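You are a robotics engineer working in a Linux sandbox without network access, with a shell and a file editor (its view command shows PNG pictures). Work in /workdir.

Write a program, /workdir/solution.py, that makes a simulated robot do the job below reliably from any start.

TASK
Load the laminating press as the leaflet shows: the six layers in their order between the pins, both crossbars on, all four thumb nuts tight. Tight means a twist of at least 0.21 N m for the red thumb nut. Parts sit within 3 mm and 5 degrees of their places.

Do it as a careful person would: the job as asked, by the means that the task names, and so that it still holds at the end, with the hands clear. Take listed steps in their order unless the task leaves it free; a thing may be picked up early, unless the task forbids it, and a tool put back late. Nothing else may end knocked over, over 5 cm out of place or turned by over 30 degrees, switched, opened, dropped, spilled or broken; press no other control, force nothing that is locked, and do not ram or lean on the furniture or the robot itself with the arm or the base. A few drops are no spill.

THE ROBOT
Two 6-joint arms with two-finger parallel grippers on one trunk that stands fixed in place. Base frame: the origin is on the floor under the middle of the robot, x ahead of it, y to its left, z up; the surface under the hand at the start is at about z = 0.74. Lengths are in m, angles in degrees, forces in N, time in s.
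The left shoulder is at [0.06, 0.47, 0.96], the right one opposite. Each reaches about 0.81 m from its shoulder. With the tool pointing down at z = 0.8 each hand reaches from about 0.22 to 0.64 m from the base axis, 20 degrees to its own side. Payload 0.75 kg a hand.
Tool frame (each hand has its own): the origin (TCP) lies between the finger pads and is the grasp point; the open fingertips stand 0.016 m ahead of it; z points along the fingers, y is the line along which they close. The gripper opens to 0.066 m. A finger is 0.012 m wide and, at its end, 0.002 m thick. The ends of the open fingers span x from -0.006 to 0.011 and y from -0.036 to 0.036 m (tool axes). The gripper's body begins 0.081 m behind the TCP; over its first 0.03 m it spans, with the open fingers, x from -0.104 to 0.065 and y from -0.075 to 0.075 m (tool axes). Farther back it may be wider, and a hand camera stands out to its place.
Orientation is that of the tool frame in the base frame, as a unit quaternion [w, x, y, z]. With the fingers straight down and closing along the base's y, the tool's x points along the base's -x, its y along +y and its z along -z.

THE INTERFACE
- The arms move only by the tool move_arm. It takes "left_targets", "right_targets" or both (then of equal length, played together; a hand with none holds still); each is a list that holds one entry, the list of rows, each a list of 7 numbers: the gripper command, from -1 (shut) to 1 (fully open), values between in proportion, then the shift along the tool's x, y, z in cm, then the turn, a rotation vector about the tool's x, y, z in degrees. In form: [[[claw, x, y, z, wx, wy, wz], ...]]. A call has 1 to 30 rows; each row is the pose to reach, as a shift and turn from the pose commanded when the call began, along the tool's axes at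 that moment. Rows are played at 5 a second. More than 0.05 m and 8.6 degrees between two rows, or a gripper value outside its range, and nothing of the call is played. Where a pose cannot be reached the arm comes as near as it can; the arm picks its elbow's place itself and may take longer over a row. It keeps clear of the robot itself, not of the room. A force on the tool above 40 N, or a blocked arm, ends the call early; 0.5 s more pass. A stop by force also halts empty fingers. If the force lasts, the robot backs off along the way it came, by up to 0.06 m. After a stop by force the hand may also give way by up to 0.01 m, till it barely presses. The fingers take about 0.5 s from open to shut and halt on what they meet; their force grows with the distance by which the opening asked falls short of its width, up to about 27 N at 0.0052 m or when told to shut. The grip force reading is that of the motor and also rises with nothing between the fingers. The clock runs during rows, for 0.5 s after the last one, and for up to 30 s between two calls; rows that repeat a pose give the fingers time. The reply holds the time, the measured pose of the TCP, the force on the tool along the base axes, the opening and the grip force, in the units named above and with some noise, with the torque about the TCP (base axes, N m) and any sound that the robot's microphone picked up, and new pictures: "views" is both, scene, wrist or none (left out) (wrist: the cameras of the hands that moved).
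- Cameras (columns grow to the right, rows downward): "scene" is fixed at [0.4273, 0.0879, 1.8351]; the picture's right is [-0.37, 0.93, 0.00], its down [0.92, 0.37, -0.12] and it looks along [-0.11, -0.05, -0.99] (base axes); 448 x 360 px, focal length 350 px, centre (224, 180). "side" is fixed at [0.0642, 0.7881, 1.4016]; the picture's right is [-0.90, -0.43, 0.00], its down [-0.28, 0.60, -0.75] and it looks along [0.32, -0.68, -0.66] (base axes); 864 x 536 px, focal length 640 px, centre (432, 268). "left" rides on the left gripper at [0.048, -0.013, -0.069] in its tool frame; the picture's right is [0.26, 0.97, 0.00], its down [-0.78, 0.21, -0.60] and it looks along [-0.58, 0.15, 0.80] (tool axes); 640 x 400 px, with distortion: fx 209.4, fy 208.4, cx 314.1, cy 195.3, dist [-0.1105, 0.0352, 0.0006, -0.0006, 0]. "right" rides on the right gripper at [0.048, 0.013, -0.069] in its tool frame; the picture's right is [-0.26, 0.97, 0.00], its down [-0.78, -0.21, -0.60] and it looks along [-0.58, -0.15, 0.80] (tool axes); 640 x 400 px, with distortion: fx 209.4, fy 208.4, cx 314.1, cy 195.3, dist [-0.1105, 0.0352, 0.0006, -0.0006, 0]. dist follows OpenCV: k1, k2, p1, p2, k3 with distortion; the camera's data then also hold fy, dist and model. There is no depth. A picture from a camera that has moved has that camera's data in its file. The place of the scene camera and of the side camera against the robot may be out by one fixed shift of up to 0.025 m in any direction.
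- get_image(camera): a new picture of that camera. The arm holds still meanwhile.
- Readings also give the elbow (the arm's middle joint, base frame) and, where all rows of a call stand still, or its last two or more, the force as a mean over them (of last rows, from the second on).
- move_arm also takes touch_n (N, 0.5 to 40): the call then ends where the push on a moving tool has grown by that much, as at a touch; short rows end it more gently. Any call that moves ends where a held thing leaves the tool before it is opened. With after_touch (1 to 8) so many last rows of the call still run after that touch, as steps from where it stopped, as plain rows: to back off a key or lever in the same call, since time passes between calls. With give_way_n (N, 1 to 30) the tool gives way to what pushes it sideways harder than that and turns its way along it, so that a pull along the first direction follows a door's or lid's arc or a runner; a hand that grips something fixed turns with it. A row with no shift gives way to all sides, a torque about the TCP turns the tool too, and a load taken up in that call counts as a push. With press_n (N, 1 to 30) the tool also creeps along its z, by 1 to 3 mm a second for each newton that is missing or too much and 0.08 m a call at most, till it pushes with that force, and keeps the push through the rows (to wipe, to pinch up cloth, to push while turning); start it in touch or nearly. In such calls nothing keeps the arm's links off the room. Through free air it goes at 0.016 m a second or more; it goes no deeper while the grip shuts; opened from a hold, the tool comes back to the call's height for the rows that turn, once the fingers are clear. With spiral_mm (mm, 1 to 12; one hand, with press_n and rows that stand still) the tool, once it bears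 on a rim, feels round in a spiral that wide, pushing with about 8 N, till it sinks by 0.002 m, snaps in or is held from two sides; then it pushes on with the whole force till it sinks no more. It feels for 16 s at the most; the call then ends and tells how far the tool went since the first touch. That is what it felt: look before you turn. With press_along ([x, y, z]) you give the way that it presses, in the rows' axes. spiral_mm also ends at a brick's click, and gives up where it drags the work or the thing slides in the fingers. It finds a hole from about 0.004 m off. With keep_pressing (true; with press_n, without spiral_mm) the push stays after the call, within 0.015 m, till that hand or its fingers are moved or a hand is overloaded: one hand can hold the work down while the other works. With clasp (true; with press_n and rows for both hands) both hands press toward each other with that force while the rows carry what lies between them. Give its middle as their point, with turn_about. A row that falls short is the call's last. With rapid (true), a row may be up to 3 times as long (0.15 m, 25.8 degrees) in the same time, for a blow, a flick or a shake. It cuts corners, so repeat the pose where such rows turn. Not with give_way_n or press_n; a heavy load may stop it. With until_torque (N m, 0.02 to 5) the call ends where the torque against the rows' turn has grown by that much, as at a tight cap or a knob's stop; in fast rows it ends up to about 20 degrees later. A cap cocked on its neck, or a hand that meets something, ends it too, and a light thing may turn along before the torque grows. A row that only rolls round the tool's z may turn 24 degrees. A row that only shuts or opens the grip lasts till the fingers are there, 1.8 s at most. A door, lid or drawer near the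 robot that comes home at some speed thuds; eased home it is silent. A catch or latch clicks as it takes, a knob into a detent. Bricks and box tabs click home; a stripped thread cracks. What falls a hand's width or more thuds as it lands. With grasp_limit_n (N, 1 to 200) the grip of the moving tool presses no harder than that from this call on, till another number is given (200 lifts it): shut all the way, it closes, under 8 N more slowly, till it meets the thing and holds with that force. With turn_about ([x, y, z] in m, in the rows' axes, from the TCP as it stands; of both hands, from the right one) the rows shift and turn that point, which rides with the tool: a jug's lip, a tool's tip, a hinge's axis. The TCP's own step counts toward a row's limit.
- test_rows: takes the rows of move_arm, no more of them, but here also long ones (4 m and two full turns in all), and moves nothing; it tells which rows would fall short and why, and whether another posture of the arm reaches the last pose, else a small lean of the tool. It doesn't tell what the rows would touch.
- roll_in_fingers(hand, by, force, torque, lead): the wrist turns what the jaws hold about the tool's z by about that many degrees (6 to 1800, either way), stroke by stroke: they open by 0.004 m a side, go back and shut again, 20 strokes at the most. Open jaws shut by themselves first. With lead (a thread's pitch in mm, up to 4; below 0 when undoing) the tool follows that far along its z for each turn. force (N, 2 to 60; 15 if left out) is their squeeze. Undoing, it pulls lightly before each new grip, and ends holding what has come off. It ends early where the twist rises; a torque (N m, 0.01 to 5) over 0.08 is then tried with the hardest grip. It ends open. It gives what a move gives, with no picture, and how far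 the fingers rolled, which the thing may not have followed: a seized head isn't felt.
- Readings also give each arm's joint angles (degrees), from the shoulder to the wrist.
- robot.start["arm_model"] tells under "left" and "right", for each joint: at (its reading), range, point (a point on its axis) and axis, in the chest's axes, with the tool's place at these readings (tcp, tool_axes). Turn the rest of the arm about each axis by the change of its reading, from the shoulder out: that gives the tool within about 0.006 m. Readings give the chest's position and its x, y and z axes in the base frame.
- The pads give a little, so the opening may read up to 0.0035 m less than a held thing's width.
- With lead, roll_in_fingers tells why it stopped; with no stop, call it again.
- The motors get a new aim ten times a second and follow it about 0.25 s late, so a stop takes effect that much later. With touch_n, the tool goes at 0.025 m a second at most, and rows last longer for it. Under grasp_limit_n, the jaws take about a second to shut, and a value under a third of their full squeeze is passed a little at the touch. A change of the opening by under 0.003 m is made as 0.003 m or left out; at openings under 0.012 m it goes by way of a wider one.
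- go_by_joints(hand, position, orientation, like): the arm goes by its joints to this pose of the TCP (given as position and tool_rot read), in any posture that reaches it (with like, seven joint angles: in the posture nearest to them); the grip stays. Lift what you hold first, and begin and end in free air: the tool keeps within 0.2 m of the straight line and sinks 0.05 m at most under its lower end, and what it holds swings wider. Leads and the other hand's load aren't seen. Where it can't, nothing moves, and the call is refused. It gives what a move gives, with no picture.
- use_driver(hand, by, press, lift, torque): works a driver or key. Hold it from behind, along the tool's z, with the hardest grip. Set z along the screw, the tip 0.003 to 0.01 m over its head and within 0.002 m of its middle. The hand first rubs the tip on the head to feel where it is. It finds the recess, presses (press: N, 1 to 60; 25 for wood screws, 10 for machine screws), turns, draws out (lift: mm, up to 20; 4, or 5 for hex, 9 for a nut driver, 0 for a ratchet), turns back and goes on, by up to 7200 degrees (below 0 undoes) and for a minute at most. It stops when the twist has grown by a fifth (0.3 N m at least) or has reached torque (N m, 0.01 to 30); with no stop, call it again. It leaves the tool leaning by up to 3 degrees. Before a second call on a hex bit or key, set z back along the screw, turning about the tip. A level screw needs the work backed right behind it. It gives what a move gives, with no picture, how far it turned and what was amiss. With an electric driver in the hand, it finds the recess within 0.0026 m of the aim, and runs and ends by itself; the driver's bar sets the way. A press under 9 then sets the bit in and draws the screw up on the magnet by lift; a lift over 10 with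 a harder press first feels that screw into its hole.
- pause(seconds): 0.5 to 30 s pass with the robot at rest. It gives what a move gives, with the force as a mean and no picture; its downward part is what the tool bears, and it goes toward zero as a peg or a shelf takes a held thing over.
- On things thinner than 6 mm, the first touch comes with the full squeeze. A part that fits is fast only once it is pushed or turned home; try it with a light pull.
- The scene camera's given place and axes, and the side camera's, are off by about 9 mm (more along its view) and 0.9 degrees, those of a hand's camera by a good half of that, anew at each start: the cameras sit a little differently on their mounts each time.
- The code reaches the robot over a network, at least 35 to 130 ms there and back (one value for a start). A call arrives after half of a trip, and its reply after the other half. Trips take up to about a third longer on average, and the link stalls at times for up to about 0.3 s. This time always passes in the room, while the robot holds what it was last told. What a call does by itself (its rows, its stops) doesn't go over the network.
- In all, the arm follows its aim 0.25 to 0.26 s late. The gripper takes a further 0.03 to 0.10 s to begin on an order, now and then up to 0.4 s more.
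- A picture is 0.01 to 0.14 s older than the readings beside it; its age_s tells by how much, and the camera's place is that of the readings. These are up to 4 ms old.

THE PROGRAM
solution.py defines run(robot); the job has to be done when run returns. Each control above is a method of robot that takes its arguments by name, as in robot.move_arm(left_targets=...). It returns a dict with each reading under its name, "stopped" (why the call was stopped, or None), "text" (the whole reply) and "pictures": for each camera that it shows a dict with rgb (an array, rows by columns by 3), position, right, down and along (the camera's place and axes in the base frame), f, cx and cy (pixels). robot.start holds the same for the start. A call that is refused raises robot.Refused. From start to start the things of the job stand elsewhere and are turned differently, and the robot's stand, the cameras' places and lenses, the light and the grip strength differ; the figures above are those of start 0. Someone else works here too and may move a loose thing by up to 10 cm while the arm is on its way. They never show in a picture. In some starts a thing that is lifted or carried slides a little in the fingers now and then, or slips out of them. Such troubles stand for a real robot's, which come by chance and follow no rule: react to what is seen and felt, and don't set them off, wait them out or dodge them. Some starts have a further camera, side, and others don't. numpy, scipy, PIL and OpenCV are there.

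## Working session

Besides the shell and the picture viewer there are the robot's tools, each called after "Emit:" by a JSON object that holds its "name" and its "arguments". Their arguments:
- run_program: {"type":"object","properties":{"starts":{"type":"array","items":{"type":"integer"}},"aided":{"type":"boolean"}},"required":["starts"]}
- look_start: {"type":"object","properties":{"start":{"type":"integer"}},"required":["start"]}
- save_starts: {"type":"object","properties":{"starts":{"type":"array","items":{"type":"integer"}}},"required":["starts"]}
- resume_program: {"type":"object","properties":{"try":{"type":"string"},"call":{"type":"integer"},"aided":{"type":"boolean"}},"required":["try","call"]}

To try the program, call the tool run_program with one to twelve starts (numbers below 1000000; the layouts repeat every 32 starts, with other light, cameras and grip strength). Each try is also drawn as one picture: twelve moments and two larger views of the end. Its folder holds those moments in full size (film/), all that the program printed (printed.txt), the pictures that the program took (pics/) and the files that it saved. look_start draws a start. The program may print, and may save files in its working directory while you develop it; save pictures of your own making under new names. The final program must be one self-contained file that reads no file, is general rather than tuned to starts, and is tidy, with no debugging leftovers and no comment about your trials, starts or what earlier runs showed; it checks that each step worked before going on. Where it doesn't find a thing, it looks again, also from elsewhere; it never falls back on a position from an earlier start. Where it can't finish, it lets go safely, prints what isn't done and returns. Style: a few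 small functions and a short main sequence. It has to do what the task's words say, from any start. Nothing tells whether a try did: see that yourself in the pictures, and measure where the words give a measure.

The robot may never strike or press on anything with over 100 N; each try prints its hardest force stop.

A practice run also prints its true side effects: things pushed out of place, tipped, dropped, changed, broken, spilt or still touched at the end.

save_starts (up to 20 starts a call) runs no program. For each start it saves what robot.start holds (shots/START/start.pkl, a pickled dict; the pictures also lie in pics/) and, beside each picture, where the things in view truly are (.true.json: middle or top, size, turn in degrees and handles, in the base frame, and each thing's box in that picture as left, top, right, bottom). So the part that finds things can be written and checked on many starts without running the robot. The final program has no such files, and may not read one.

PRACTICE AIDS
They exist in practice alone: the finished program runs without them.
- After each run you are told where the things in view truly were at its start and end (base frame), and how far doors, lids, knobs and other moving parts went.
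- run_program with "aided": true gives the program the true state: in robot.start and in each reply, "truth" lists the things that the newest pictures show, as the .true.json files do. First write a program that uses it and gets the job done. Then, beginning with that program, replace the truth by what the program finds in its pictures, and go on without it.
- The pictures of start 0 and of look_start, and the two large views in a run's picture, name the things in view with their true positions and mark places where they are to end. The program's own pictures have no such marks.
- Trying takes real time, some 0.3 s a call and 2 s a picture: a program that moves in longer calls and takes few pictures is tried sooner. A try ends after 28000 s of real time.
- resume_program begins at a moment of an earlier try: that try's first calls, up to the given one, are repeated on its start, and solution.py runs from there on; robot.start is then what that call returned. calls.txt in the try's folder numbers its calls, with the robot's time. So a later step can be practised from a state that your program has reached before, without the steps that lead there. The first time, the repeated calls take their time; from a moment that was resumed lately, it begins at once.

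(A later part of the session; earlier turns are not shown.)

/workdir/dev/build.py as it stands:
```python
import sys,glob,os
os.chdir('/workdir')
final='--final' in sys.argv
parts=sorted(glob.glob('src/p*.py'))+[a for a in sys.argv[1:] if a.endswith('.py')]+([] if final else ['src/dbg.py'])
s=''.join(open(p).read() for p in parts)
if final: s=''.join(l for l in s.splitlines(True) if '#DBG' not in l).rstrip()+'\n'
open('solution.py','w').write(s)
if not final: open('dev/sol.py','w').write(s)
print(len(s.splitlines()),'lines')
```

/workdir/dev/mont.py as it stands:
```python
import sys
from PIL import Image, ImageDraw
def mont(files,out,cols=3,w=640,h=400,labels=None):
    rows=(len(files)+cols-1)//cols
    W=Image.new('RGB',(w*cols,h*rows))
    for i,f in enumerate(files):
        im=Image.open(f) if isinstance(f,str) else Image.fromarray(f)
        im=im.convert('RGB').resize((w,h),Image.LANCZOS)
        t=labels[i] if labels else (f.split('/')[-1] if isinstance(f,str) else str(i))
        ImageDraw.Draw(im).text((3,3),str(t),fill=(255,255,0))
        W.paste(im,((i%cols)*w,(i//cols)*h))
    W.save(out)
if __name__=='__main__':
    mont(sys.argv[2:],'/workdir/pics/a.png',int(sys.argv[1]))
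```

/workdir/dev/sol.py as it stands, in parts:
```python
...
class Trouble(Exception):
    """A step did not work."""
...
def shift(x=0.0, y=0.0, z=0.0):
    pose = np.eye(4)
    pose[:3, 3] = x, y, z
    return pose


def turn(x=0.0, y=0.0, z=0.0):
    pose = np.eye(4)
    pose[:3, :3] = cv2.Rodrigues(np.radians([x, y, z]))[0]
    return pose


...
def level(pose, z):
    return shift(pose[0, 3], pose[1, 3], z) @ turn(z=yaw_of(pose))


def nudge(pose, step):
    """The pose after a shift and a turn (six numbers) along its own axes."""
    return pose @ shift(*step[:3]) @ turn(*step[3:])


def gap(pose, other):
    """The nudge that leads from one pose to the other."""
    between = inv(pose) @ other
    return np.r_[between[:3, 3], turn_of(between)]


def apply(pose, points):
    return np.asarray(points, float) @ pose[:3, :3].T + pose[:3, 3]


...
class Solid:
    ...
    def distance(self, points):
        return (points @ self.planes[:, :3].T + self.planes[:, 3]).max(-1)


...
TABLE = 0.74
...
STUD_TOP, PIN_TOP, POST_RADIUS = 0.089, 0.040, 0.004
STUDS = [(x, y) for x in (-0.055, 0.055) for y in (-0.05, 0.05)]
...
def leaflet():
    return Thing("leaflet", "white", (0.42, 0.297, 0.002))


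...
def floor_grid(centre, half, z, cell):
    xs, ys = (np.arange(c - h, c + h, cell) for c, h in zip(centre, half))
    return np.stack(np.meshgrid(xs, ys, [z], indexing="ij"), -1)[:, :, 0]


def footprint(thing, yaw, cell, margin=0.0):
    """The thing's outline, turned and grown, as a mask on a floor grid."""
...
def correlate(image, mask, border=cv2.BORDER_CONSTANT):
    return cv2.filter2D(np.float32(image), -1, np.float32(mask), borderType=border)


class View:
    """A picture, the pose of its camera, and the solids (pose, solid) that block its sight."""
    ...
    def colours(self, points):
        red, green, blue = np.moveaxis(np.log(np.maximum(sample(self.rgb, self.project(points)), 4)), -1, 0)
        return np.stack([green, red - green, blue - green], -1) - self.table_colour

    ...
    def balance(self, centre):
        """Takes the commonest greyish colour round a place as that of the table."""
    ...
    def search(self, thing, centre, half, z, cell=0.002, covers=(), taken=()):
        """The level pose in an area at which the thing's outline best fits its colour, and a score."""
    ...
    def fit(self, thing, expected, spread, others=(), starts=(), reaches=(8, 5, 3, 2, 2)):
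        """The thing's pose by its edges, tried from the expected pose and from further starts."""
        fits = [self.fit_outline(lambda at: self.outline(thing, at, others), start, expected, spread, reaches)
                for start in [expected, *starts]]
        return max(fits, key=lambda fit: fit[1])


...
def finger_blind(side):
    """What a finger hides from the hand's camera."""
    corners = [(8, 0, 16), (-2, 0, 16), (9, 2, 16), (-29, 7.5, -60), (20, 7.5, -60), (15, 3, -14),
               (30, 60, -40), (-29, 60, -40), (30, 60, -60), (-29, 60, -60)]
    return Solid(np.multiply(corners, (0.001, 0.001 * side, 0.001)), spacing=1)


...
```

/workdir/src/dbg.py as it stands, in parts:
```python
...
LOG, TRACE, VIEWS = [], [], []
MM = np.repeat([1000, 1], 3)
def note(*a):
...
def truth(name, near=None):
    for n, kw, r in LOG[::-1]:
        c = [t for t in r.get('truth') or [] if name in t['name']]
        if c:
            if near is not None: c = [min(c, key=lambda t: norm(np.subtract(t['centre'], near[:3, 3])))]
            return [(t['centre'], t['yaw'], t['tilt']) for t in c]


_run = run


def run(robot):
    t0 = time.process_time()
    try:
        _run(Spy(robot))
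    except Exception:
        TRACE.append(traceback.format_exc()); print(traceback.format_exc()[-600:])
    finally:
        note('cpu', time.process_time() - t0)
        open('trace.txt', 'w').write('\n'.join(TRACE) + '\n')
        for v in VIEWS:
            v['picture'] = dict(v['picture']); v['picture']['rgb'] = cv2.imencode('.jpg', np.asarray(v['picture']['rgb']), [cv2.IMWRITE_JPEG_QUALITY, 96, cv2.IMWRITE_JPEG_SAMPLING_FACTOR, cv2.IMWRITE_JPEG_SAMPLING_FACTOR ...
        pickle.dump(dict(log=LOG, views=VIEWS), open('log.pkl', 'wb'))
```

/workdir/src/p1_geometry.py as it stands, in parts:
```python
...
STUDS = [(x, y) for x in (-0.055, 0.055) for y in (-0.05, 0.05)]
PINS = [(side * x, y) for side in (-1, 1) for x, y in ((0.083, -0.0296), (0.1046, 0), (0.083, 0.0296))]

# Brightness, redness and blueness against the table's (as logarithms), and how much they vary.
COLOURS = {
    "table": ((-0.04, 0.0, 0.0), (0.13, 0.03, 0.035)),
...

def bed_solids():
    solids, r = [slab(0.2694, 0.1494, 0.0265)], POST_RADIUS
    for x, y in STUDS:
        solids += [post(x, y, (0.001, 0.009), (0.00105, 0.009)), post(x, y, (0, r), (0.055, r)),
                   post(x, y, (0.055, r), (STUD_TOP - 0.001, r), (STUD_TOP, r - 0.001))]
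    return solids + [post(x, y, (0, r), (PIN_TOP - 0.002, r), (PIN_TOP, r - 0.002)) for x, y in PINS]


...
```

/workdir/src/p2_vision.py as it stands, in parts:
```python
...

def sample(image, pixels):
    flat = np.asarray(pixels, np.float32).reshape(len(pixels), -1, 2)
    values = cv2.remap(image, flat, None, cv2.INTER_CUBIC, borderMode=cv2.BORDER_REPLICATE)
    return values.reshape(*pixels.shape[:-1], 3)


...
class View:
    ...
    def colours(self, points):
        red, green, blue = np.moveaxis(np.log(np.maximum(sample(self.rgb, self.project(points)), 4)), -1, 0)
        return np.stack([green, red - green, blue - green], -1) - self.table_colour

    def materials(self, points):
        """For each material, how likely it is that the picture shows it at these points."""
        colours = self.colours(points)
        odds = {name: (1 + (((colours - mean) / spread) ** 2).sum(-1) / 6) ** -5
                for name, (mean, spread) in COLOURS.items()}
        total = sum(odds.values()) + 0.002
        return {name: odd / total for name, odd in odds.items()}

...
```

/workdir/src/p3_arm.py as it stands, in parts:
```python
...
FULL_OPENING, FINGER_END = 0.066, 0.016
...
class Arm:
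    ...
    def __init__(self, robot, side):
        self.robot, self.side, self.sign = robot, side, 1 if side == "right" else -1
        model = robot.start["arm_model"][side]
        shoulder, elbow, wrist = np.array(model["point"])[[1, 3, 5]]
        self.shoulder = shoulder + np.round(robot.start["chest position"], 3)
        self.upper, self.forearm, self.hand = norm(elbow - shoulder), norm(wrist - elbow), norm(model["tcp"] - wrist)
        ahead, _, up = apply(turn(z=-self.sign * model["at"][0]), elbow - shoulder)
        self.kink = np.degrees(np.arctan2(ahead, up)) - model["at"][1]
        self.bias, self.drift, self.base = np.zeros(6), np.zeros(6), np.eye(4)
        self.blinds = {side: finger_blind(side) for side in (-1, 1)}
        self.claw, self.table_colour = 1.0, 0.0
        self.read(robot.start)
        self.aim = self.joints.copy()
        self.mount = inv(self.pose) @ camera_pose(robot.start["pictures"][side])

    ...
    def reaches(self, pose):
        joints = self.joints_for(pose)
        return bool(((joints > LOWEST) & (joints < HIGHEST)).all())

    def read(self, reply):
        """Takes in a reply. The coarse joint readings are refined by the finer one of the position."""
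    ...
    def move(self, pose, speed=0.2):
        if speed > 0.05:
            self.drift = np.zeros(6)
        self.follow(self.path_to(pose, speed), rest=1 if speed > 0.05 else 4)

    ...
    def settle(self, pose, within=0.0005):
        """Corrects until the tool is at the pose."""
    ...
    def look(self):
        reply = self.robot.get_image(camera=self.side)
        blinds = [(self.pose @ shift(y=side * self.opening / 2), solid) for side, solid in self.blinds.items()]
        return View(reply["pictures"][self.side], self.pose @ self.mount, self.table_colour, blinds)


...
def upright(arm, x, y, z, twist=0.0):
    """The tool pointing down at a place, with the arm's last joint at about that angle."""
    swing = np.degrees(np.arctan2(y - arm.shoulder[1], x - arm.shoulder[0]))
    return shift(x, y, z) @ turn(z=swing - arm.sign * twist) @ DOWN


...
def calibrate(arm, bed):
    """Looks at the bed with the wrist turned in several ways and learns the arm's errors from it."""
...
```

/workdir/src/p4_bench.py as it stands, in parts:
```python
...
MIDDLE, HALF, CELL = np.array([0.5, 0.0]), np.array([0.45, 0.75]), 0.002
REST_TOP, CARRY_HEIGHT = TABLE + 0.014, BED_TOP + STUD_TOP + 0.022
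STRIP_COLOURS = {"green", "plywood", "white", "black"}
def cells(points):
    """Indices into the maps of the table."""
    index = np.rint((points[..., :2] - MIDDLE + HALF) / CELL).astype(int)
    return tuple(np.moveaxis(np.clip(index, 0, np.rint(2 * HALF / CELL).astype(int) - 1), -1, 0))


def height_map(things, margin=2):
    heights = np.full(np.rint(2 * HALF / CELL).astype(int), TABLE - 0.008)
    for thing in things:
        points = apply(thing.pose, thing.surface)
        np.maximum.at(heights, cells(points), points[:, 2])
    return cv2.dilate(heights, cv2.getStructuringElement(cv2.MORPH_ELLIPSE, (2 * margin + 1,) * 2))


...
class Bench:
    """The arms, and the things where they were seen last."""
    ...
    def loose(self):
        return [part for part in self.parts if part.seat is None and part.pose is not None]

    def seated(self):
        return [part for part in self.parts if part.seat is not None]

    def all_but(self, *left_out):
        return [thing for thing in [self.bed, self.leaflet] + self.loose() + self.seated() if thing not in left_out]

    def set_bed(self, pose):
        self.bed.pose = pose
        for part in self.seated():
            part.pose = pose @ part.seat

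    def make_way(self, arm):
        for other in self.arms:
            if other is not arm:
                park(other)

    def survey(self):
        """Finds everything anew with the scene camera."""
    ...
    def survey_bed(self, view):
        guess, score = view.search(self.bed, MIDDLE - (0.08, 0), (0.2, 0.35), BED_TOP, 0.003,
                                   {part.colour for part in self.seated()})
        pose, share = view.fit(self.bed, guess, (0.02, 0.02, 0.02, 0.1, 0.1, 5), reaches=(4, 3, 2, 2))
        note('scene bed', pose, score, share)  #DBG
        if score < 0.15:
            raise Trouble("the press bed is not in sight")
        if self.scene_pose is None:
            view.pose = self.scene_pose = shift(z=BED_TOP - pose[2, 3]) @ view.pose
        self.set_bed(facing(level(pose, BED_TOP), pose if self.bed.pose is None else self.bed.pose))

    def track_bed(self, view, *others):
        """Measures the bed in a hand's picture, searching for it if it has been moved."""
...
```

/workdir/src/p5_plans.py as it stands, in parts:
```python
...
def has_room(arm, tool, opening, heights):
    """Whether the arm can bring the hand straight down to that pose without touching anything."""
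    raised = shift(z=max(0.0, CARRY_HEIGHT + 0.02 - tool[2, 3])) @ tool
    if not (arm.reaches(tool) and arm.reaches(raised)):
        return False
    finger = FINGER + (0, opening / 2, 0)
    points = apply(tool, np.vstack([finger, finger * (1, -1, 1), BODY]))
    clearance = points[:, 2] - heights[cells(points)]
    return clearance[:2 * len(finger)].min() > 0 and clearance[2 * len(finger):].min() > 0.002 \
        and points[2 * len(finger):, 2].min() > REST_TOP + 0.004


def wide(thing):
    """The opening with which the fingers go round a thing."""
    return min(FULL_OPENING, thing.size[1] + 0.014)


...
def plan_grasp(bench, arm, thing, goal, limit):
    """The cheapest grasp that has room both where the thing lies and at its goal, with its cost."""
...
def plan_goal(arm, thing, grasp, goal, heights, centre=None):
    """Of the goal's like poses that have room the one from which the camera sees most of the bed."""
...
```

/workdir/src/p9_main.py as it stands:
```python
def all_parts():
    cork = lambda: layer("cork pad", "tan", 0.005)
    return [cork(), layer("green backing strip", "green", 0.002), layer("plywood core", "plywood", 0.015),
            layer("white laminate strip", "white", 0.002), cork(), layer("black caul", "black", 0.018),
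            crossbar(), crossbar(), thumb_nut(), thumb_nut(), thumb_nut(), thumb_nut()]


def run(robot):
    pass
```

View /workdir/pics/a.png

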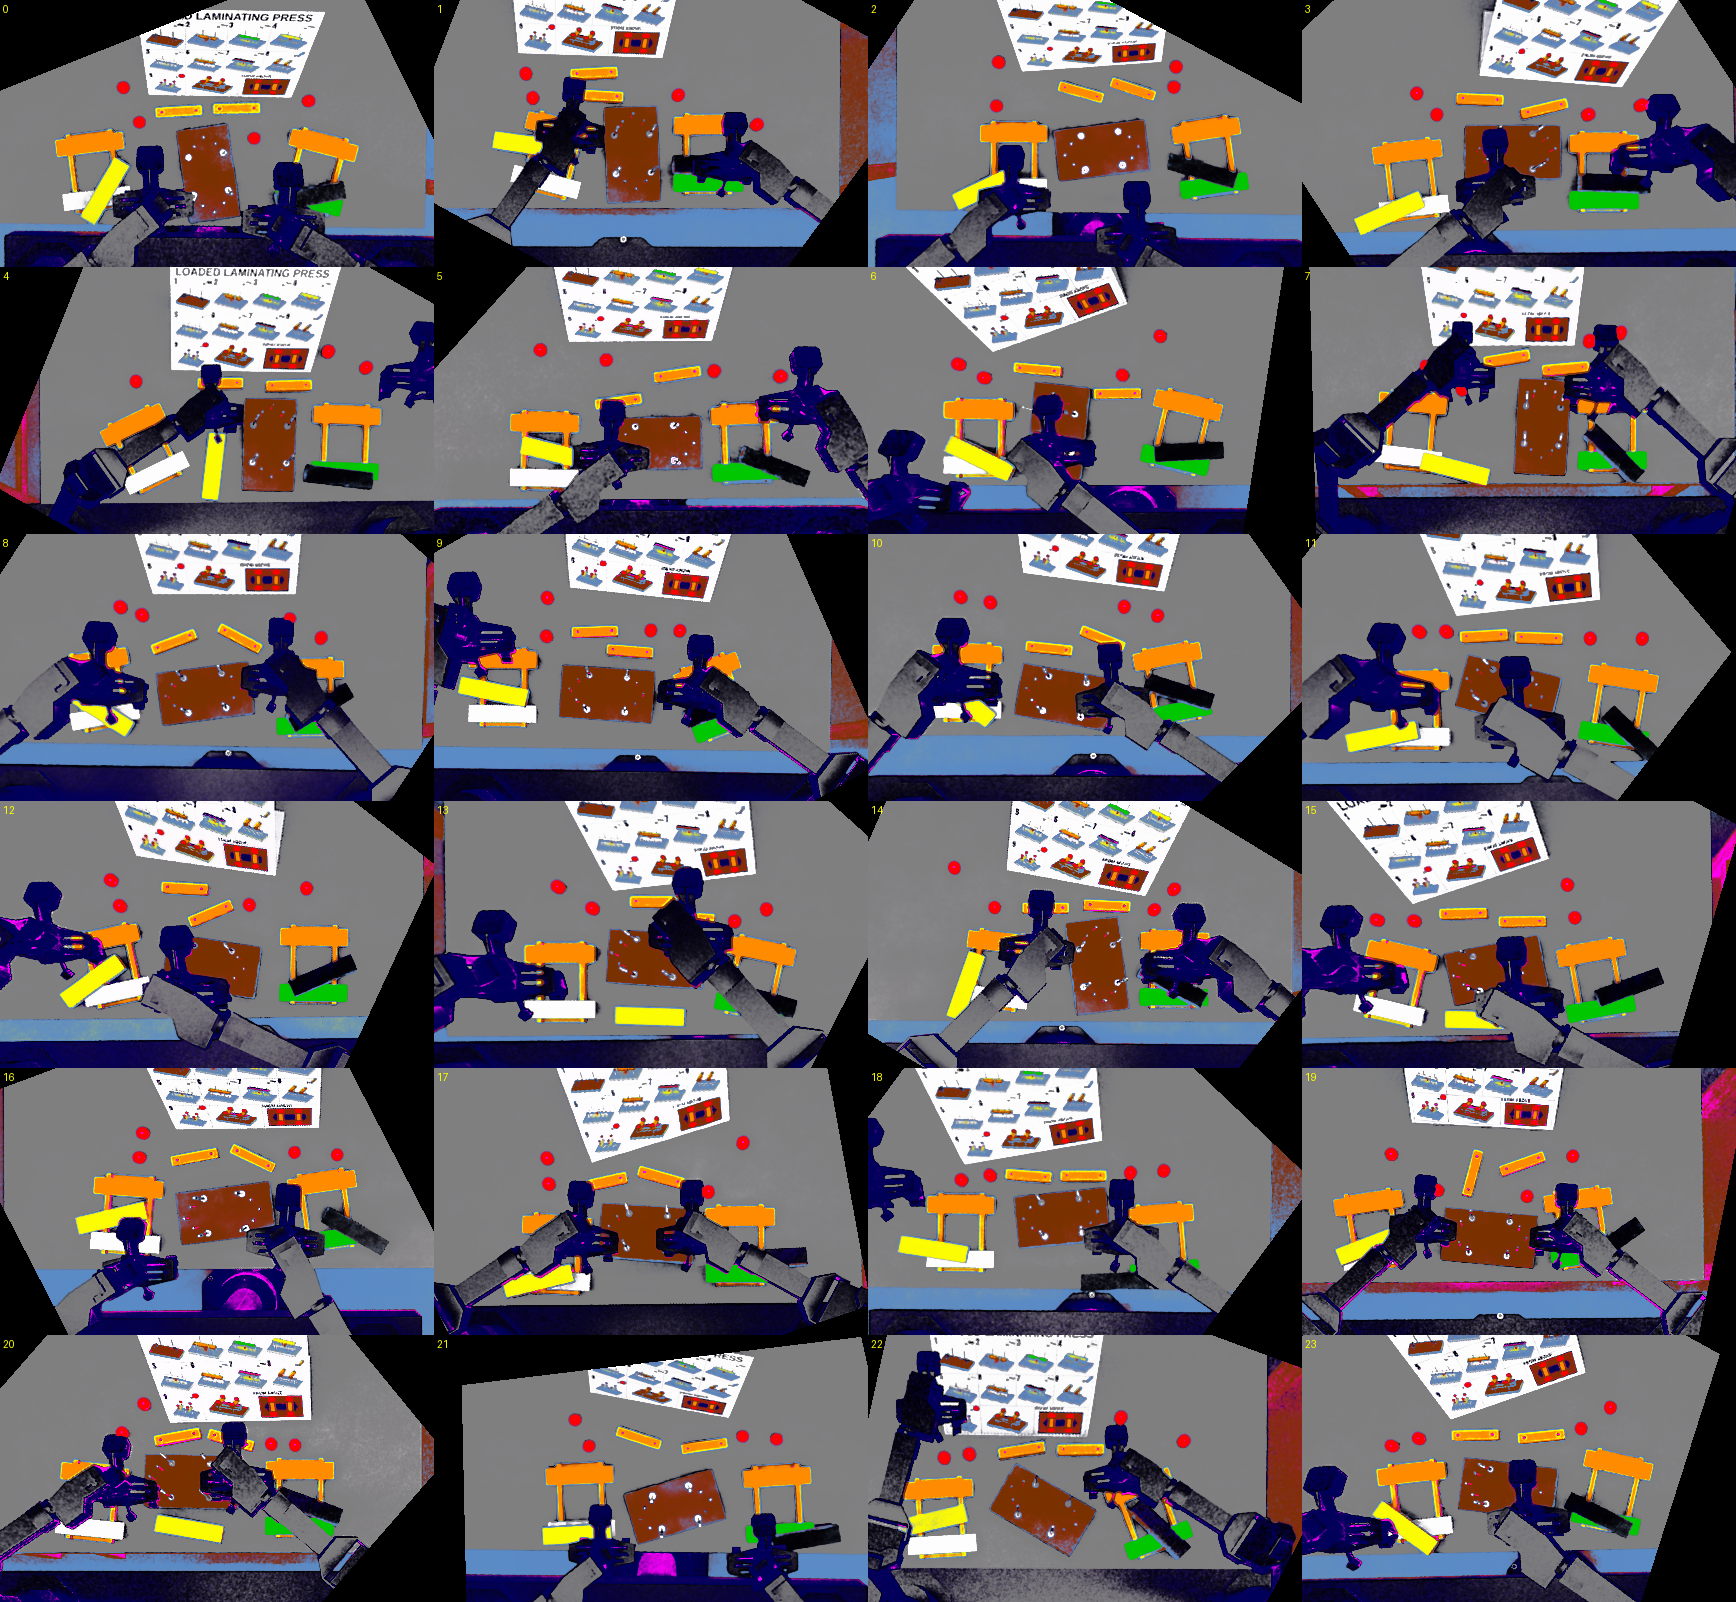

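```bash
cd /workdir && cat >> src/p5_plans.py <<'E'
def radius(arm, pose):
    return norm((pose[:3, 3] - arm.base[:3, 3] - arm.shoulder)[:2])


def nearest_arm(bench, pose):
    return min(bench.arms, key=lambda arm: radius(arm, pose))


def parking_place(bench, arm, part):
    """A pose on bare table within easy reach, near the part and away from the bed."""
    points = floor_grid(MIDDLE, HALF, TABLE + part.size[2], CELL)
    reach, from_bed, from_part = (norm((points - at)[..., :2], axis=-1) for at in
                                  (arm.shoulder + arm.base[:3, 3], bench.bed.pose[:3, 3], part.pose[:3, 3]))
    cost = from_part + 3 * np.maximum(0, 0.35 - from_bed) + 9 * ((reach < 0.27) | (reach > 0.55) | (points[..., 0] < 0.3))
    taken = ~bench.free | (height_map(bench.all_but(part)) > TABLE)
    places = []
    for yaw in range(0, 180, 30):
        costs = cost + 9 * (correlate(taken, footprint(part, yaw, CELL, 0.022) < 0) > 0.5)
        at = np.unravel_index(costs.argmin(), costs.shape)
        places.append((costs[at], shift(*points[at]) @ turn(z=yaw)))
    cost, pose = min(places, key=lambda place: place[0])
    if cost > 9:
        raise Trouble(f"there is no room to put the {part.name} down")
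    return pose


def stud_grip(bench, stud, heights):
    """An arm and a tool pose to take a stud by, as low down as there is room, or None."""
    for height, twist in itertools.product((0.03, 0.05, 0.077), (0, 45, -45, 90)):
        tips = bench.bed.pose @ shift(*stud, height)
        arm = nearest_arm(bench, tips)
        tool = upright(arm, *tips[:3, 3], twist) @ shift(-0.003, 0, -FINGER_END)
        if has_room(arm, tool, 0.046, heights):
            return arm, tool


def plan_drag(bench, cost_of):
    """The pull on a stud that slides the bed over free table to its cheapest pose: arm, grip and way."""
    bed, heights = bench.bed, height_map(bench.all_but())
    points = floor_grid(MIDDLE, HALF, TABLE, CELL)
    beside = (abs(apply(inv(bed.pose), points)[..., :2]) < bed.size[:2] / 2 + 0.01).all(-1)
    blocked = ~(bench.free | beside) | (height_map(bench.loose()) > TABLE)
    rim = bed.solids[0].edges[0][::3]
    allowed = blocked[cells(apply(bed.pose, rim))].sum() + 2
    best = (cost_of(bed.pose) - 0.003, None)
    for stud in STUDS:
        grip = stud_grip(bench, stud, heights)
        for heading in np.radians(range(0, 360, 15)) if grip else ():
            pose, step = bed.pose, 0.006 * np.array([np.cos(heading), np.sin(heading), 0])
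            for count in range(1, 15):
                lever = pose[:3, :2] @ stud
                swing = np.degrees(np.cross(lever, step)[2] / 0.0103)
                pose = shift(*step) @ pose @ shift(*stud) @ turn(z=swing) @ inv(shift(*stud))
                if blocked[cells(apply(pose, rim))].sum() > allowed or radius(grip[0], shift(*step * count) @ grip[1]) > 0.578:
                    break
                cost = cost_of(pose) + 0.0009 * count + 0.0003 * abs(gap(bed.pose, pose)[5])
                best = min(best, (cost, (*grip, step * count)), key=lambda plan: plan[0])
    return best[1]


E
cat > src/p6_handling.py <<'E'
# ---------------------------------------------------------------- handling

EASY_REACH = 0.565


def raised(tool):
    return shift(z=max(0.0, CARRY_HEIGHT - tool[2, 3])) @ tool


def rise(arm):
    """Goes straight up, slowly at first."""
    start = arm.pose
    arm.move(shift(z=0.02) @ start, 0.04)
    if start[2, 3] < CARRY_HEIGHT - 0.025:
        arm.move(raised(start), 0.1)


def look_down_on(bench, arm, pose, back=0.03):
    bench.make_way(arm)
    toward = pose[:2, 3] - arm.shoulder[:2] - arm.base[:2, 3]
    x, y = pose[:2, 3] + toward * (np.clip(norm(toward) - back, 0.22, 0.5) / norm(toward) - 1)
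    arm.claw = 1.0
    arm.move(upright(arm, x, y, TABLE + 0.2))
    return arm.look()


def drag_bed(bench, cost_of):
    """Slides the bed by its studs as long as that lowers the cost of its pose."""
    for _ in range(4):
        plan = plan_drag(bench, cost_of)
        if plan is None:
            return
        arm, grip, way = plan
        before = bench.bed.pose
        bench.track_bed(look_down_on(bench, arm, before))
        grip = level(bench.bed.pose, 0) @ inv(level(before, 0)) @ grip
        if norm((bench.bed.pose - before)[:2, 3]) > 0.008:
            continue
        arm.grip(0.046)
        arm.move(raised(grip))
        arm.move(grip, 0.05)
        arm.grip(0)
        arm.move(shift(*way * (1 + 0.003 / norm(way))) @ grip, 0.02)
        arm.move(arm.pose)
        arm.grip(0.046)
        rise(arm)
        bench.set_bed(shift(*way) @ before)
        bench.track_bed(look_down_on(bench, arm, bench.bed.pose))
        note('DRAGGED', arm.side, way, before, bench.bed.pose, cost_of(bench.bed.pose))  #DBG
        bench.free[cells(apply(before, bench.bed.face))] = True
        bench.survey()


def bring_within_reach(bench, arm, seat, reach):
    if radius(arm, bench.bed.pose @ seat) > reach:
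        drag_bed(bench, lambda pose: max(EASY_REACH, radius(arm, pose @ seat)))


def measure(view, part, others):
    """Finds a loose part near where it was seen last. Tells how much of its outline fits."""
    is_strip = part.guides == PIN_TOP
    guess, score = view.search(part, part.pose[:2, 3], (0.025, 0.025), part.pose[2, 3], 0.002,
                               STRIP_COLOURS - {part.colour} if is_strip else ())
    if score < 0:
        return 0.0
    starts = [nudge(guess, (0, 0, z, roll, 0, 0)) for z, roll in ((-0.01, 0), (0.01, 0), (0, 10), (0, -10))]
    spread = (0.01, 0.01, 0.008, 5, 4, 5) if is_strip else (0.01, 0.01, 0.003, 1.5, 1.5, 5)
    pose, share = view.fit(part, guess, spread, others, starts if is_strip else ())
    note('  measure', part.name, guess, score, pose, share)  #DBG
    part.pose = pose if share > 0.5 else guess
    return share


def covers(view, upper, lower):
    """Whether one strip lies on the other, by the colour where they cross."""
    points = apply(lower.pose, lower.face)
    crossing = points[(abs(apply(inv(upper.pose), points)[:, :2]) < upper.size[:2] / 2 - 0.001).all(1)]
    if len(crossing) < 3:
        return False
    materials = view.materials(crossing)
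    return materials[upper.colour].mean() > materials[lower.colour].mean()


def inspect(bench, arm, part):
    """Measures a part and its neighbours from above. Gives the neighbour that lies on it, if any."""
    view = look_down_on(bench, arm, part.pose)
    near = [other for other in bench.loose() if other is not part
            and part.solids[0].distance(apply(inv(part.pose) @ other.pose, other.face)).min() < 0.04]
    for other in near:
        measure(view, other, [])
    share = measure(view, part, [])
    upper = next((other for other in near if covers(view, other, part)), None)
    if upper is None and share < 0.5:
        raise Trouble(f"the {part.name} is not where it was")
    return upper


def watch(arm, part, grasp, loose=1):
    """Measures how the part sits in the fingers. Gives that grasp and the picture."""
    view, expected = arm.look(), arm.pose @ inv(grasp)
    spread = (0.003, 0.001, 0.003, 2, 5, 0.01 if part.round else 1)
    part.pose, share = view.fit(part, expected, spread, reaches=(5, 3, 2, 2))
    if share < 0.75:
        pivot = grasp @ shift(0.003, 0, FINGER_END)
        starts = [expected @ pivot @ shift(x, 0, z) @ turn(y=pitch) @ inv(pivot)
                  for x, z, pitch in itertools.product((-0.005, 0.005), (-0.003, 0.003), (-20, -10, -4, 4, 10, 20))]
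        part.pose, share = view.fit(part, expected, np.multiply(spread, 3), starts=starts)
    note('  watch', gap(expected, part.pose) * MM, share, arm.opening)  #DBG
    if share < 0.5 or not holds(arm, part):
        raise Trouble(f"the {part.name} has slipped")
    return inv(part.pose) @ arm.pose, view


def holds(arm, part):
    return arm.claw == -1 and -0.006 < arm.opening - part.size[1] < 0.004


def pick_up(bench, arm, part, grasp):
    """Takes a part and lifts it. Gives the grasp as it came out."""
    arm.move(raised(part.pose @ grasp))
    for _ in range(3):
        arm.move(shift(z=0.025) @ part.pose @ grasp, 0.08)
        expected = part.pose
        spread = (0.004, 0.004, 0.003, 1.5, 1.5, 0.01 if part.round else 2)
        part.pose, share = arm.look().fit(part, expected, spread)
        note('  near', gap(expected, part.pose) * MM, share, truth(part.name, part.pose))  #DBG
        if share < 0.55:
            raise Trouble(f"the {part.name} is not where it was")
        if norm(gap(expected, part.pose)[:3]) < 0.004:
            break
    arm.grip(wide(part))
    arm.move(part.pose @ grasp, 0.03)
    if part.pose[2, 3] > TABLE + 0.008:
        arm.settle(part.pose @ grasp, 0.0015)
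    note('  at', gap(part.pose @ grasp, arm.pose) * MM)  #DBG
    arm.grip(0, 12 if part.thin else 200)
    if not holds(arm, part):
        raise Trouble(f"the fingers missed the {part.name}")
    arm.load, arm.grasp = part, inv(part.pose) @ arm.pose
    rise(arm)
    arm.grasp, _ = watch(arm, part, arm.grasp)


def release(arm):
    arm.grip(arm.load.size[1] + 0.008)
    arm.load = None
    rise(arm)


def set_down(bench, arm, place):
    part = arm.load
    place = plan_goal(arm, part, arm.grasp, place, height_map(bench.all_but(part)))
    if place is None:
        raise Trouble(f"the {part.name} cannot be put down")
    arm.move(raised(place @ arm.grasp))
    arm.grasp, _ = watch(arm, part, arm.grasp)
    arm.move(shift(z=0.012) @ place @ arm.grasp, 0.1)
    arm.move(shift(z=-0.002) @ place @ arm.grasp, 0.02)
    part.pose = place
    release(arm)


def start_on_guides(bench, arm, seat):
    """Lines the held part up over its pins or studs and lowers it a little. Tells whether it went on."""
    part, bed = arm.load, bench.bed

    def tool(height):
        return bed.pose @ shift(z=part.guides + height + part.size[2] - seat[2, 3]) @ seat @ arm.grasp

    for _ in range(3):
        aimed = tool(0.007)
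        arm.move(aimed, 0.04)
        arm.grasp, view = watch(arm, part, arm.grasp)
        bench.track_bed(view, part)
        if norm(gap(aimed, tool(0.007)) * (1, 1, 1, 0.001, 0.001, 0.002)) < 0.003:
            break
    arm.settle(tool(0.004), 0.001)
    arm.move(tool(-0.008), 0.01)
    note('  entered', gap(tool(-0.008), arm.pose) * MM)  #DBG
    arm.grasp, _ = watch(arm, part, arm.grasp)
    highest = apply(inv(bed.pose) @ part.pose, part.face * (1, 0, 1))[:, 2].max()
    note('  depth', 1000 * (part.guides + part.size[2] - highest))  #DBG
    return highest < part.guides + part.size[2] - 0.003


def put_in(bench, arm, seat):
    """Carries the held part to its seat on the bed and lets it down there."""
    part, bed = arm.load, bench.bed
    goal = plan_goal(arm, part, arm.grasp, bed.pose @ seat, height_map(bench.all_but(part), 1) - 0.005, bed.pose)
    if goal is None:
        raise Trouble(f"the {part.name} sits badly in the fingers")
    seat = inv(bed.pose) @ goal
    arm.move(raised(goal @ arm.grasp))
    arm.grasp, view = watch(arm, part, arm.grasp)
    bench.track_bed(view, part)
    if norm((bed.pose @ seat - goal)[:2, 3]) > 0.008:
        return put_in(bench, arm, seat)
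    if not any(start_on_guides(bench, arm, seat) for _ in range(6)):
        raise Trouble(f"the {part.name} does not go in")
    arm.move(bed.pose @ shift(z=0.003) @ seat @ arm.grasp, 0.02)
    note('  low', gap(bed.pose @ seat @ arm.grasp, arm.pose) * MM)  #DBG
    release(arm)
    check_seat(bench, arm, part, seat)


def check_seat(bench, arm, part, seat):
    view = look_down_on(bench, arm, bench.bed.pose)
    part.seat = seat
    bench.track_bed(view)
    pose, share = view.fit(part, part.pose, (0.001, 0.001, 0.005, 3, 3, 0.5))
    miss = gap(part.pose, pose)
    note('SEATED', part.name, miss * MM, share, truth(part.name, pose))  #DBG
    if share < 0.6 or norm(miss[:3]) > 0.004 or norm(miss[3:5] * (0.3, 1)) > 2:
        part.seat = None
        raise Trouble(f"the {part.name} does not lie in its place")


def put_aside(bench, part, depth=0):
    """Moves a part to bare table, or else the part that lies on it."""
    arm = nearest_arm(bench, part.pose)
    upper = inspect(bench, arm, part)
    if upper is not None and depth < 2:
        return put_aside(bench, upper, depth + 1)
    place = parking_place(bench, arm, part)
    cost, grasp = plan_grasp(bench, arm, part, place, 99)
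    note('ASIDE', part.name, place, cost)  #DBG
    if grasp is None:
        raise Trouble(f"the {part.name} cannot be gripped")
    pick_up(bench, arm, part, grasp)
    set_down(bench, arm, place)


def load_part(bench, name, seats):
    """Puts the nearest loose part of that name on one of the seats that are still open."""
    parts = [part for part in bench.loose() if part.name == name]
    if not parts:
        raise Trouble(f"no {name} is in sight")
    part = min(parts, key=lambda part: radius(nearest_arm(bench, part.pose), part.pose))
    arm = nearest_arm(bench, part.pose)
    seats = [seat for seat in seats if not any(np.allclose(other.seat[:, 3], seat[:, 3]) for other in bench.seated())]
    seat = min(seats, key=lambda seat: radius(arm, bench.bed.pose @ seat))
    bring_within_reach(bench, arm, seat, 0.585)
    for _ in range(3):
        upper = inspect(bench, arm, part)
        cost, grasp = (0, None) if upper else plan_grasp(bench, arm, part, bench.bed.pose @ seat, 99)
        note('PLAN', part.name, arm.side, radius(arm, part.pose), radius(arm, bench.bed.pose @ seat), cost, grasp, upper and upper.name)  #DBG
        if grasp is not None:
            pick_up(bench, arm, part, grasp)
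            return put_in(bench, arm, seat)
        put_aside(bench, upper or part)
    raise Trouble(f"the {name} cannot be brought to the press")


E
python3 - <<'E'
p='src/p4_bench.py';s=open(p).read()
s=s.replace("BED_TOP + STUD_TOP + 0.022","BED_TOP + STUD_TOP + 0.042")
open(p,'w').write(s)
p='src/p5_plans.py';s=open(p).read()
s=s.replace("""    raised = shift(z=max(0.0, CARRY_HEIGHT + 0.02 - tool[2, 3])) @ tool
    if not (arm.reaches(tool) and arm.reaches(raised)):""","""    if not (arm.reaches(tool) and arm.reaches(raised(tool))):""")
open(p,'w').write(s)
p='src/p3_arm.py';s=open(p).read()
s=s.replace("        self.read(robot.start)\n","        self.load = self.grasp = None\n        self.read(robot.start)\n")
open(p,'w').write(s)
p='src/p9_main.py';s=open(p).read()
s=s[:s.index("def run(")]+'''def steps(parts):
    """For each part in its order, its name and the seats on the bed that it may take."""
    height = 0.0
    for part in parts:
        if part.guides == PIN_TOP:
            height += part.size[2]
            yield part.name, [shift(z=height)]
        elif part.round:
            yield part.name, [shift(x, y, STUD_TOP) for x, y in STUDS]
        else:
            yield part.name, [shift(x, 0, height + part.size[2]) @ turn(z=90) for x, _ in STUDS[::2]]


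def run(robot):
    bench = Bench(robot, all_parts())
    bench.survey()
    for arm in bench.arms:
        bench.make_way(arm)
        calibrate(arm, bench.bed)
    for name, seats in steps(bench.parts):
        load_part(bench, name, seats)
    bench.make_way(None)
    save(bench)  #DBG
'''
open(p,'w').write(s)
p='src/dbg.py';s=open(p).read()
s=s.replace("_run = run\n",'''def save(bench):
    st = dict(bed=bench.bed.pose, leaflet=bench.leaflet.pose, scene_pose=bench.scene_pose, free=np.packbits(bench.free),
              parts=[(p.pose, p.seat) for p in bench.parts],
              arms=[{k: getattr(a, k) for k in ('bias', 'base', 'mount', 'aim', 'table_colour', 'claw', 'shoulder', 'upper', 'forearm', 'hand', 'kink', 'joints', 'pose', 'opening', 'drift', 'side', 'sign')} for a in bench.arms])
    STATES[len(LOG)] = pickle.loads(pickle.dumps(st))


STATES = {}
_run = run
''').replace("dict(log=LOG, views=VIEWS)","dict(log=LOG, views=VIEWS, states=STATES)")
open(p,'w').write(s)
E
python3 dev/build.py
```

```text
1192 lines
```

Emit:
{"name": "run_program", "arguments": {"starts": [0], "aided": true}}

```text
start 0: the program ran to its end; ended at 19 s after 7 calls; force stops 0; side effects: none; picture: runs/012_start0/film.png
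truly, at the start (base frame, m): press bed middle [0.347, 0.044, 0.8], turned 9.0 degrees; cork pad middle [0.428, 0.392, 0.756], turned -82.0 degrees; green backing strip middle [0.273, -0.25, 0.755], turned -104.0 degrees; plywood core middle [0.292, 0.344, 0.763], turned 150.0 degrees; white laminate strip middle [0.27, 0.37, 0.755], turned -82.0 degrees; cork pad middle [0.433, -0.29, 0.756], turned -104.0 degrees; black caul middle [0.285, -0.252, 0.765], turned 102.0 degrees; beech crossbar middle [0.528, 0.132, 0.749], turned -86.0 degrees; beech crossbar middle [0.538, -0.037, 0.749], turned -88.0 degrees; red thumb nut middle [0.595, 0.295, 0.749], turned 92.0 degrees; red thumb nut middle [0.494, 0.248, 0.749], turned 86.0 degrees; red thumb nut middle [0.451, -0.089, 0.749], turned -55.0 degrees; red thumb nut middle [0.561, -0.246, 0.749], turned -83.0 degrees; batten rest middle [0.349, 0.381, 0.747], turned -82.0 degrees; batten rest middle [0.355, -0.271, 0.747], turned -104.0 degrees; leaflet middle [0.671, 0.011, 0.873], turned -90.0 degrees
truly, at the end (base frame, m): press bed middle [0.347, 0.044, 0.8], turned 9.0 degrees; cork pad middle [0.428, 0.392, 0.756], turned -82.0 degrees; green backing strip middle [0.273, -0.25, 0.755], turned -104.0 degrees; plywood core middle [0.292, 0.344, 0.763], turned 150.0 degrees; white laminate strip middle [0.27, 0.37, 0.755], turned -82.0 degrees; cork pad middle [0.433, -0.29, 0.756], turned -104.0 degrees; black caul middle [0.285, -0.252, 0.765], turned 102.0 degrees; beech crossbar middle [0.528, 0.132, 0.749], turned -86.0 degrees; beech crossbar middle [0.538, -0.037, 0.749], turned -88.0 degrees; red thumb nut middle [0.595, 0.295, 0.749], turned 92.0 degrees; red thumb nut middle [0.494, 0.248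, 0.749], turned 86.0 degrees; red thumb nut middle [0.451, -0.089, 0.749], turned -55.0 degrees; red thumb nut middle [0.561, -0.246, 0.749], turned -83.0 degrees
Traceback (most recent call last):
  File "solution.py", line 1184, in run
    _run(Spy(robot))
    ~~~~^^^^^^^^^^^^
  File "solution.py", line 1103, in run
    bench.survey()
    ~~~~~~~~~~~~^^
  File "solution.py", line 648, in survey
    self.survey_bed(view)
    ~~~~~~~~~~~~~~~^^^^^^
  File "solution.py", line 669, in survey_bed
    raise Trouble("the press bed is not in sight")
<run_path>.Trouble: the press bed is not in sight
```

```bash
cd /workdir && grep -v -E 'calib|  (bed|watch|measure|near|at|entered) ' runs/012*/trace.txt | cut -c1-200
```

```text
7 v0: scene bed <0.3800 0.0279 0.7843 y8.2 t0.0> 0.07638 0.9304
Traceback (most recent call last):
  File "solution.py", line 1184, in run
    _run(Spy(robot))
    ~~~~^^^^^^^^^^^^
  File "solution.py", line 1103, in run
    bench.survey()
    ~~~~~~~~~~~~^^
  File "solution.py", line 648, in survey
    self.survey_bed(view)
    ~~~~~~~~~~~~~~~^^^^^^
  File "solution.py", line 669, in survey_bed
    raise Trouble("the press bed is not in sight")
<run_path>.Trouble: the press bed is not in sight

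7 v0: cpu 0.9051
```

```bash
cd /workdir && cat > dev/mat.py <<'E'
"""mat.py run view.. : picture and its materials"""
import pickle,cv2,numpy as np,sys,glob
sys.path.insert(0,'/workdir/dev')
from sol import *
from mont import mont
PAL=dict(table=(128,128,128),floor=(90,140,200),robot=(0,0,90),black=(0,0,0),white=(255,255,255),green=(0,200,0),plywood=(255,255,0),tan=(255,140,0),brown=(120,50,0),red=(255,0,0))
def load(run): return pickle.load(open(glob.glob(f'/workdir/runs/{run}'+('' if 'start' in run else '*'))[0]+'/log.pkl','rb'))
FB={s:finger_blind(s) for s in(-1,1)}
def view_of(r):
    p=dict(r['picture']);p['rgb']=cv2.imdecode(p['rgb'],1)
    v=View(p,r['pose'],r['table_colour'],list(zip(r['blinds'],FB.values())))
    if np.ndim(r['table_colour'])==0: v.balance(MIDDLE)
    return v
def matim(v):
    h,w=v.rgb.shape[:2];px=np.stack(np.meshgrid(np.arange(w),np.arange(h)),-1);pr=v.project;v.project=lambda p:p
    m=v.materials(px);v.project=pr
    return np.uint8(sum(m[k][...,None]*np.array(c) for k,c in PAL.items())+(1-sum(m.values()))[...,None]*np.array((255,0,255)))
if __name__=='__main__':
    V=load(sys.argv[1])['views'];ims=[]
    for i in sys.argv[2:]:
        v=view_of(V[int(i)]);ims+=[v.picture['rgb'],matim(v)];print(v.table_colour)
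        for f in V[int(i)]['fits']: print(f['name'],np.median(v.colours(apply(f['pose'],floor_grid((0,0),(.012,.012),0,.002))).reshape(-1,3),0))
    mont(ims,'/workdir/pics/a.png',2,600,600*ims[0].shape[0]//ims[0].shape[1])
E
python3 dev/mat.py 012 0
```

```text
[ 5.0564  0.0238 -0.0095]
press bed [-0.2196  0.1721 -0.1164]
```

View /workdir/pics/a.png

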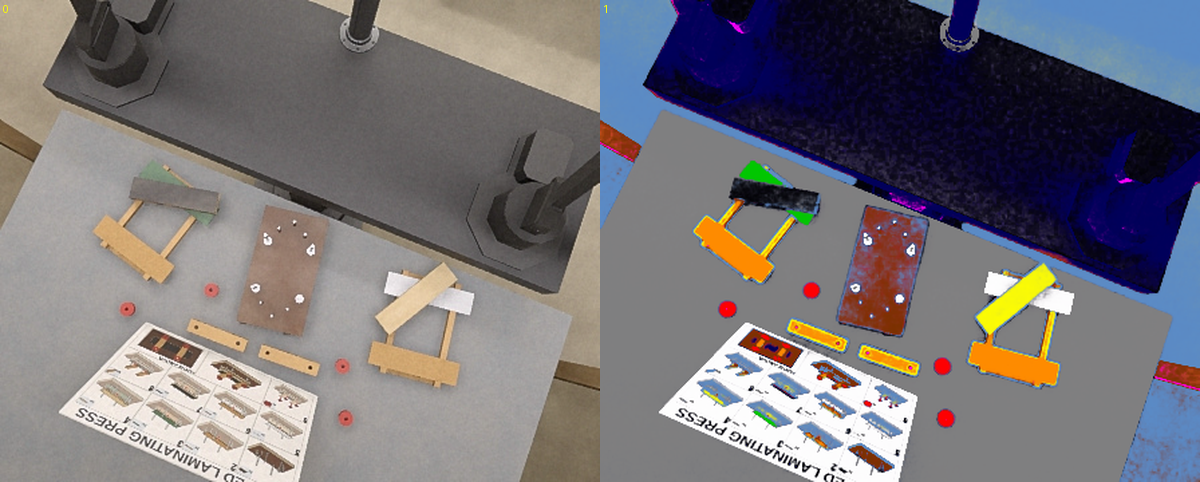

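```bash
cd /workdir && python3 - <<'E'
p='src/p1_geometry.py';s=open(p).read()
a=s.index("# Brightness, redness");b=s.index("def bed_solids")
s=s[:a]+s[b:]
s=s.replace("(0.083, 0.0296))]\n\ndef","(0.083, 0.0296))]\n\n\ndef")
open(p,'w').write(s)
p='src/p2_vision.py';s=open(p).read()
s=s.replace('''def sample(image''','''# Brightness, redness and blueness against the table's (as logarithms), how much they vary,
# and how much glare of the lamps may lie on them.
COLOURS = {
    "table": ((-0.04, 0.0, 0.0), (0.12, 0.03, 0.035), 0),
    "floor": ((-0.15, 0.06, -0.19), (0.17, 0.03, 0.05), 0),
    "robot": ((-1.05, 0.02, 0.0), (0.25, 0.05, 0.06), 0),
    "black": ((-0.55, 0.05, -0.035), (0.11, 0.03, 0.035), 0.25),
    "white": ((0.38, 0.0, 0.0), (0.09, 0.035, 0.05), 0),
    "green": ((-0.15, -0.20, -0.22), (0.20, 0.05, 0.05), 0.4),
    "plywood": ((0.25, 0.11, -0.23), (0.11, 0.035, 0.05), 0),
    "tan": ((0.03, 0.22, -0.42), (0.17, 0.04, 0.06), 0.2),
    "brown": ((-0.55, 0.29, -0.23), (0.16, 0.05, 0.055), 0.35),
    "red": ((-0.65, 0.85, -0.10), (0.30, 0.18, 0.10), 0.25),
}


def with_glare(colour, glare):
    green, red, blue = np.log(np.exp(2.2 * (colour[0] + np.r_[0, colour[1:]])) + glare * np.array([1, 1.1, 0.92])) / 2.2
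    return np.float32([green, red - green, blue - green])


def sample(image''',1)
s=s.replace('''        odds = {name: (1 + (((colours - mean) / spread) ** 2).sum(-1) / 6) ** -5
                for name, (mean, spread) in COLOURS.items()}
''','''        odds = {}
        for name, (colour, spread, glare) in COLOURS.items():
            shades = [with_glare(colour, glare * share) for share in ((0, 0.3, 0.6, 1) if glare else (0,))]
            misses = [np.square(colours - shade) @ np.float32(spread) ** -2 for shade in shades]
            odds[name] = (1 + np.min(misses, 0) / 6) ** -5
''').replace("-1) - self.table_colour","-1) - np.float32(self.table_colour)")
open(p,'w').write(s)
p='src/p4_bench.py';s=open(p).read()
s=s.replace("if score < 0.15:","if score < 0.15 and share < 0.6:")
open(p,'w').write(s)
p='src/dbg.py';s=open(p).read()
s=s.replace("print(traceback.format_exc()[-600:])","print(traceback.format_exc().splitlines()[-1])")
open(p,'w').write(s)
E
python3 dev/build.py
```

```text
1202 lines
```

Emit:
{"name": "run_program", "arguments": {"starts": [0], "aided": true}}

```text
start 0: the program ran to its end; ended at 439 s after 186 calls; force stops 0; side effects: none; picture: runs/013_start0/film.png
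truly, at the start (base frame, m): press bed middle [0.347, 0.044, 0.8], turned 9.0 degrees; cork pad middle [0.428, 0.392, 0.756], turned -82.0 degrees; green backing strip middle [0.273, -0.25, 0.755], turned -104.0 degrees; plywood core middle [0.292, 0.344, 0.763], turned 150.0 degrees; white laminate strip middle [0.27, 0.37, 0.755], turned -82.0 degrees; cork pad middle [0.433, -0.29, 0.756], turned -104.0 degrees; black caul middle [0.285, -0.252, 0.765], turned 102.0 degrees; beech crossbar middle [0.528, 0.132, 0.749], turned -86.0 degrees; beech crossbar middle [0.538, -0.037, 0.749], turned -88.0 degrees; red thumb nut middle [0.595, 0.295, 0.749], turned 92.0 degrees; red thumb nut middle [0.494, 0.248, 0.749], turned 86.0 degrees; red thumb nut middle [0.451, -0.089, 0.749], turned -55.0 degrees; red thumb nut middle [0.561, -0.246, 0.749], turned -83.0 degrees; batten rest middle [0.349, 0.381, 0.747], turned -82.0 degrees; batten rest middle [0.355, -0.271, 0.747], turned -104.0 degrees; leaflet middle [0.671, 0.011, 0.873], turned -90.0 degrees
truly, at the end (base frame, m): press bed middle [0.34, 0.024, 0.8], turned 7.0 degrees; cork pad middle [0.34, 0.024, 0.772], turned 7.0 degrees; green backing strip middle [0.34, 0.023, 0.776], turned -173.0 degrees; plywood core middle [0.34, 0.024, 0.784], turned -173.0 degrees; white laminate strip middle [0.27, 0.37, 0.755], turned -82.0 degrees; cork pad middle [0.433, -0.29, 0.756], turned -104.0 degrees; black caul middle [0.333, -0.451, 0.749], turned 1.0 degrees; beech crossbar middle [0.528, 0.132, 0.749], turned -86.0 degrees; beech crossbar middle [0.538, -0.037, 0.749], turned -88.0 degrees; red thumb nut middle [0.595, 0.295, 0.749], turned 92.0 degrees; red thumb nut middle [0.494, 0.248, 0.749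], turned 86.0 degrees; red thumb nut middle [0.451, -0.089, 0.749], turned -55.0 degrees; red thumb nut middle [0.561, -0.246, 0.749], turned -83.0 degrees; leaflet middle [0.671, 0.011, 0.873], turned -90.0 degrees; batten rest middle [0.355, -0.271, 0.747], turned -104.0 degrees; batten rest middle [0.349, 0.381, 0.747], turned -82.0 degrees
<run_path>.Trouble: the plywood core does not lie in its place
```

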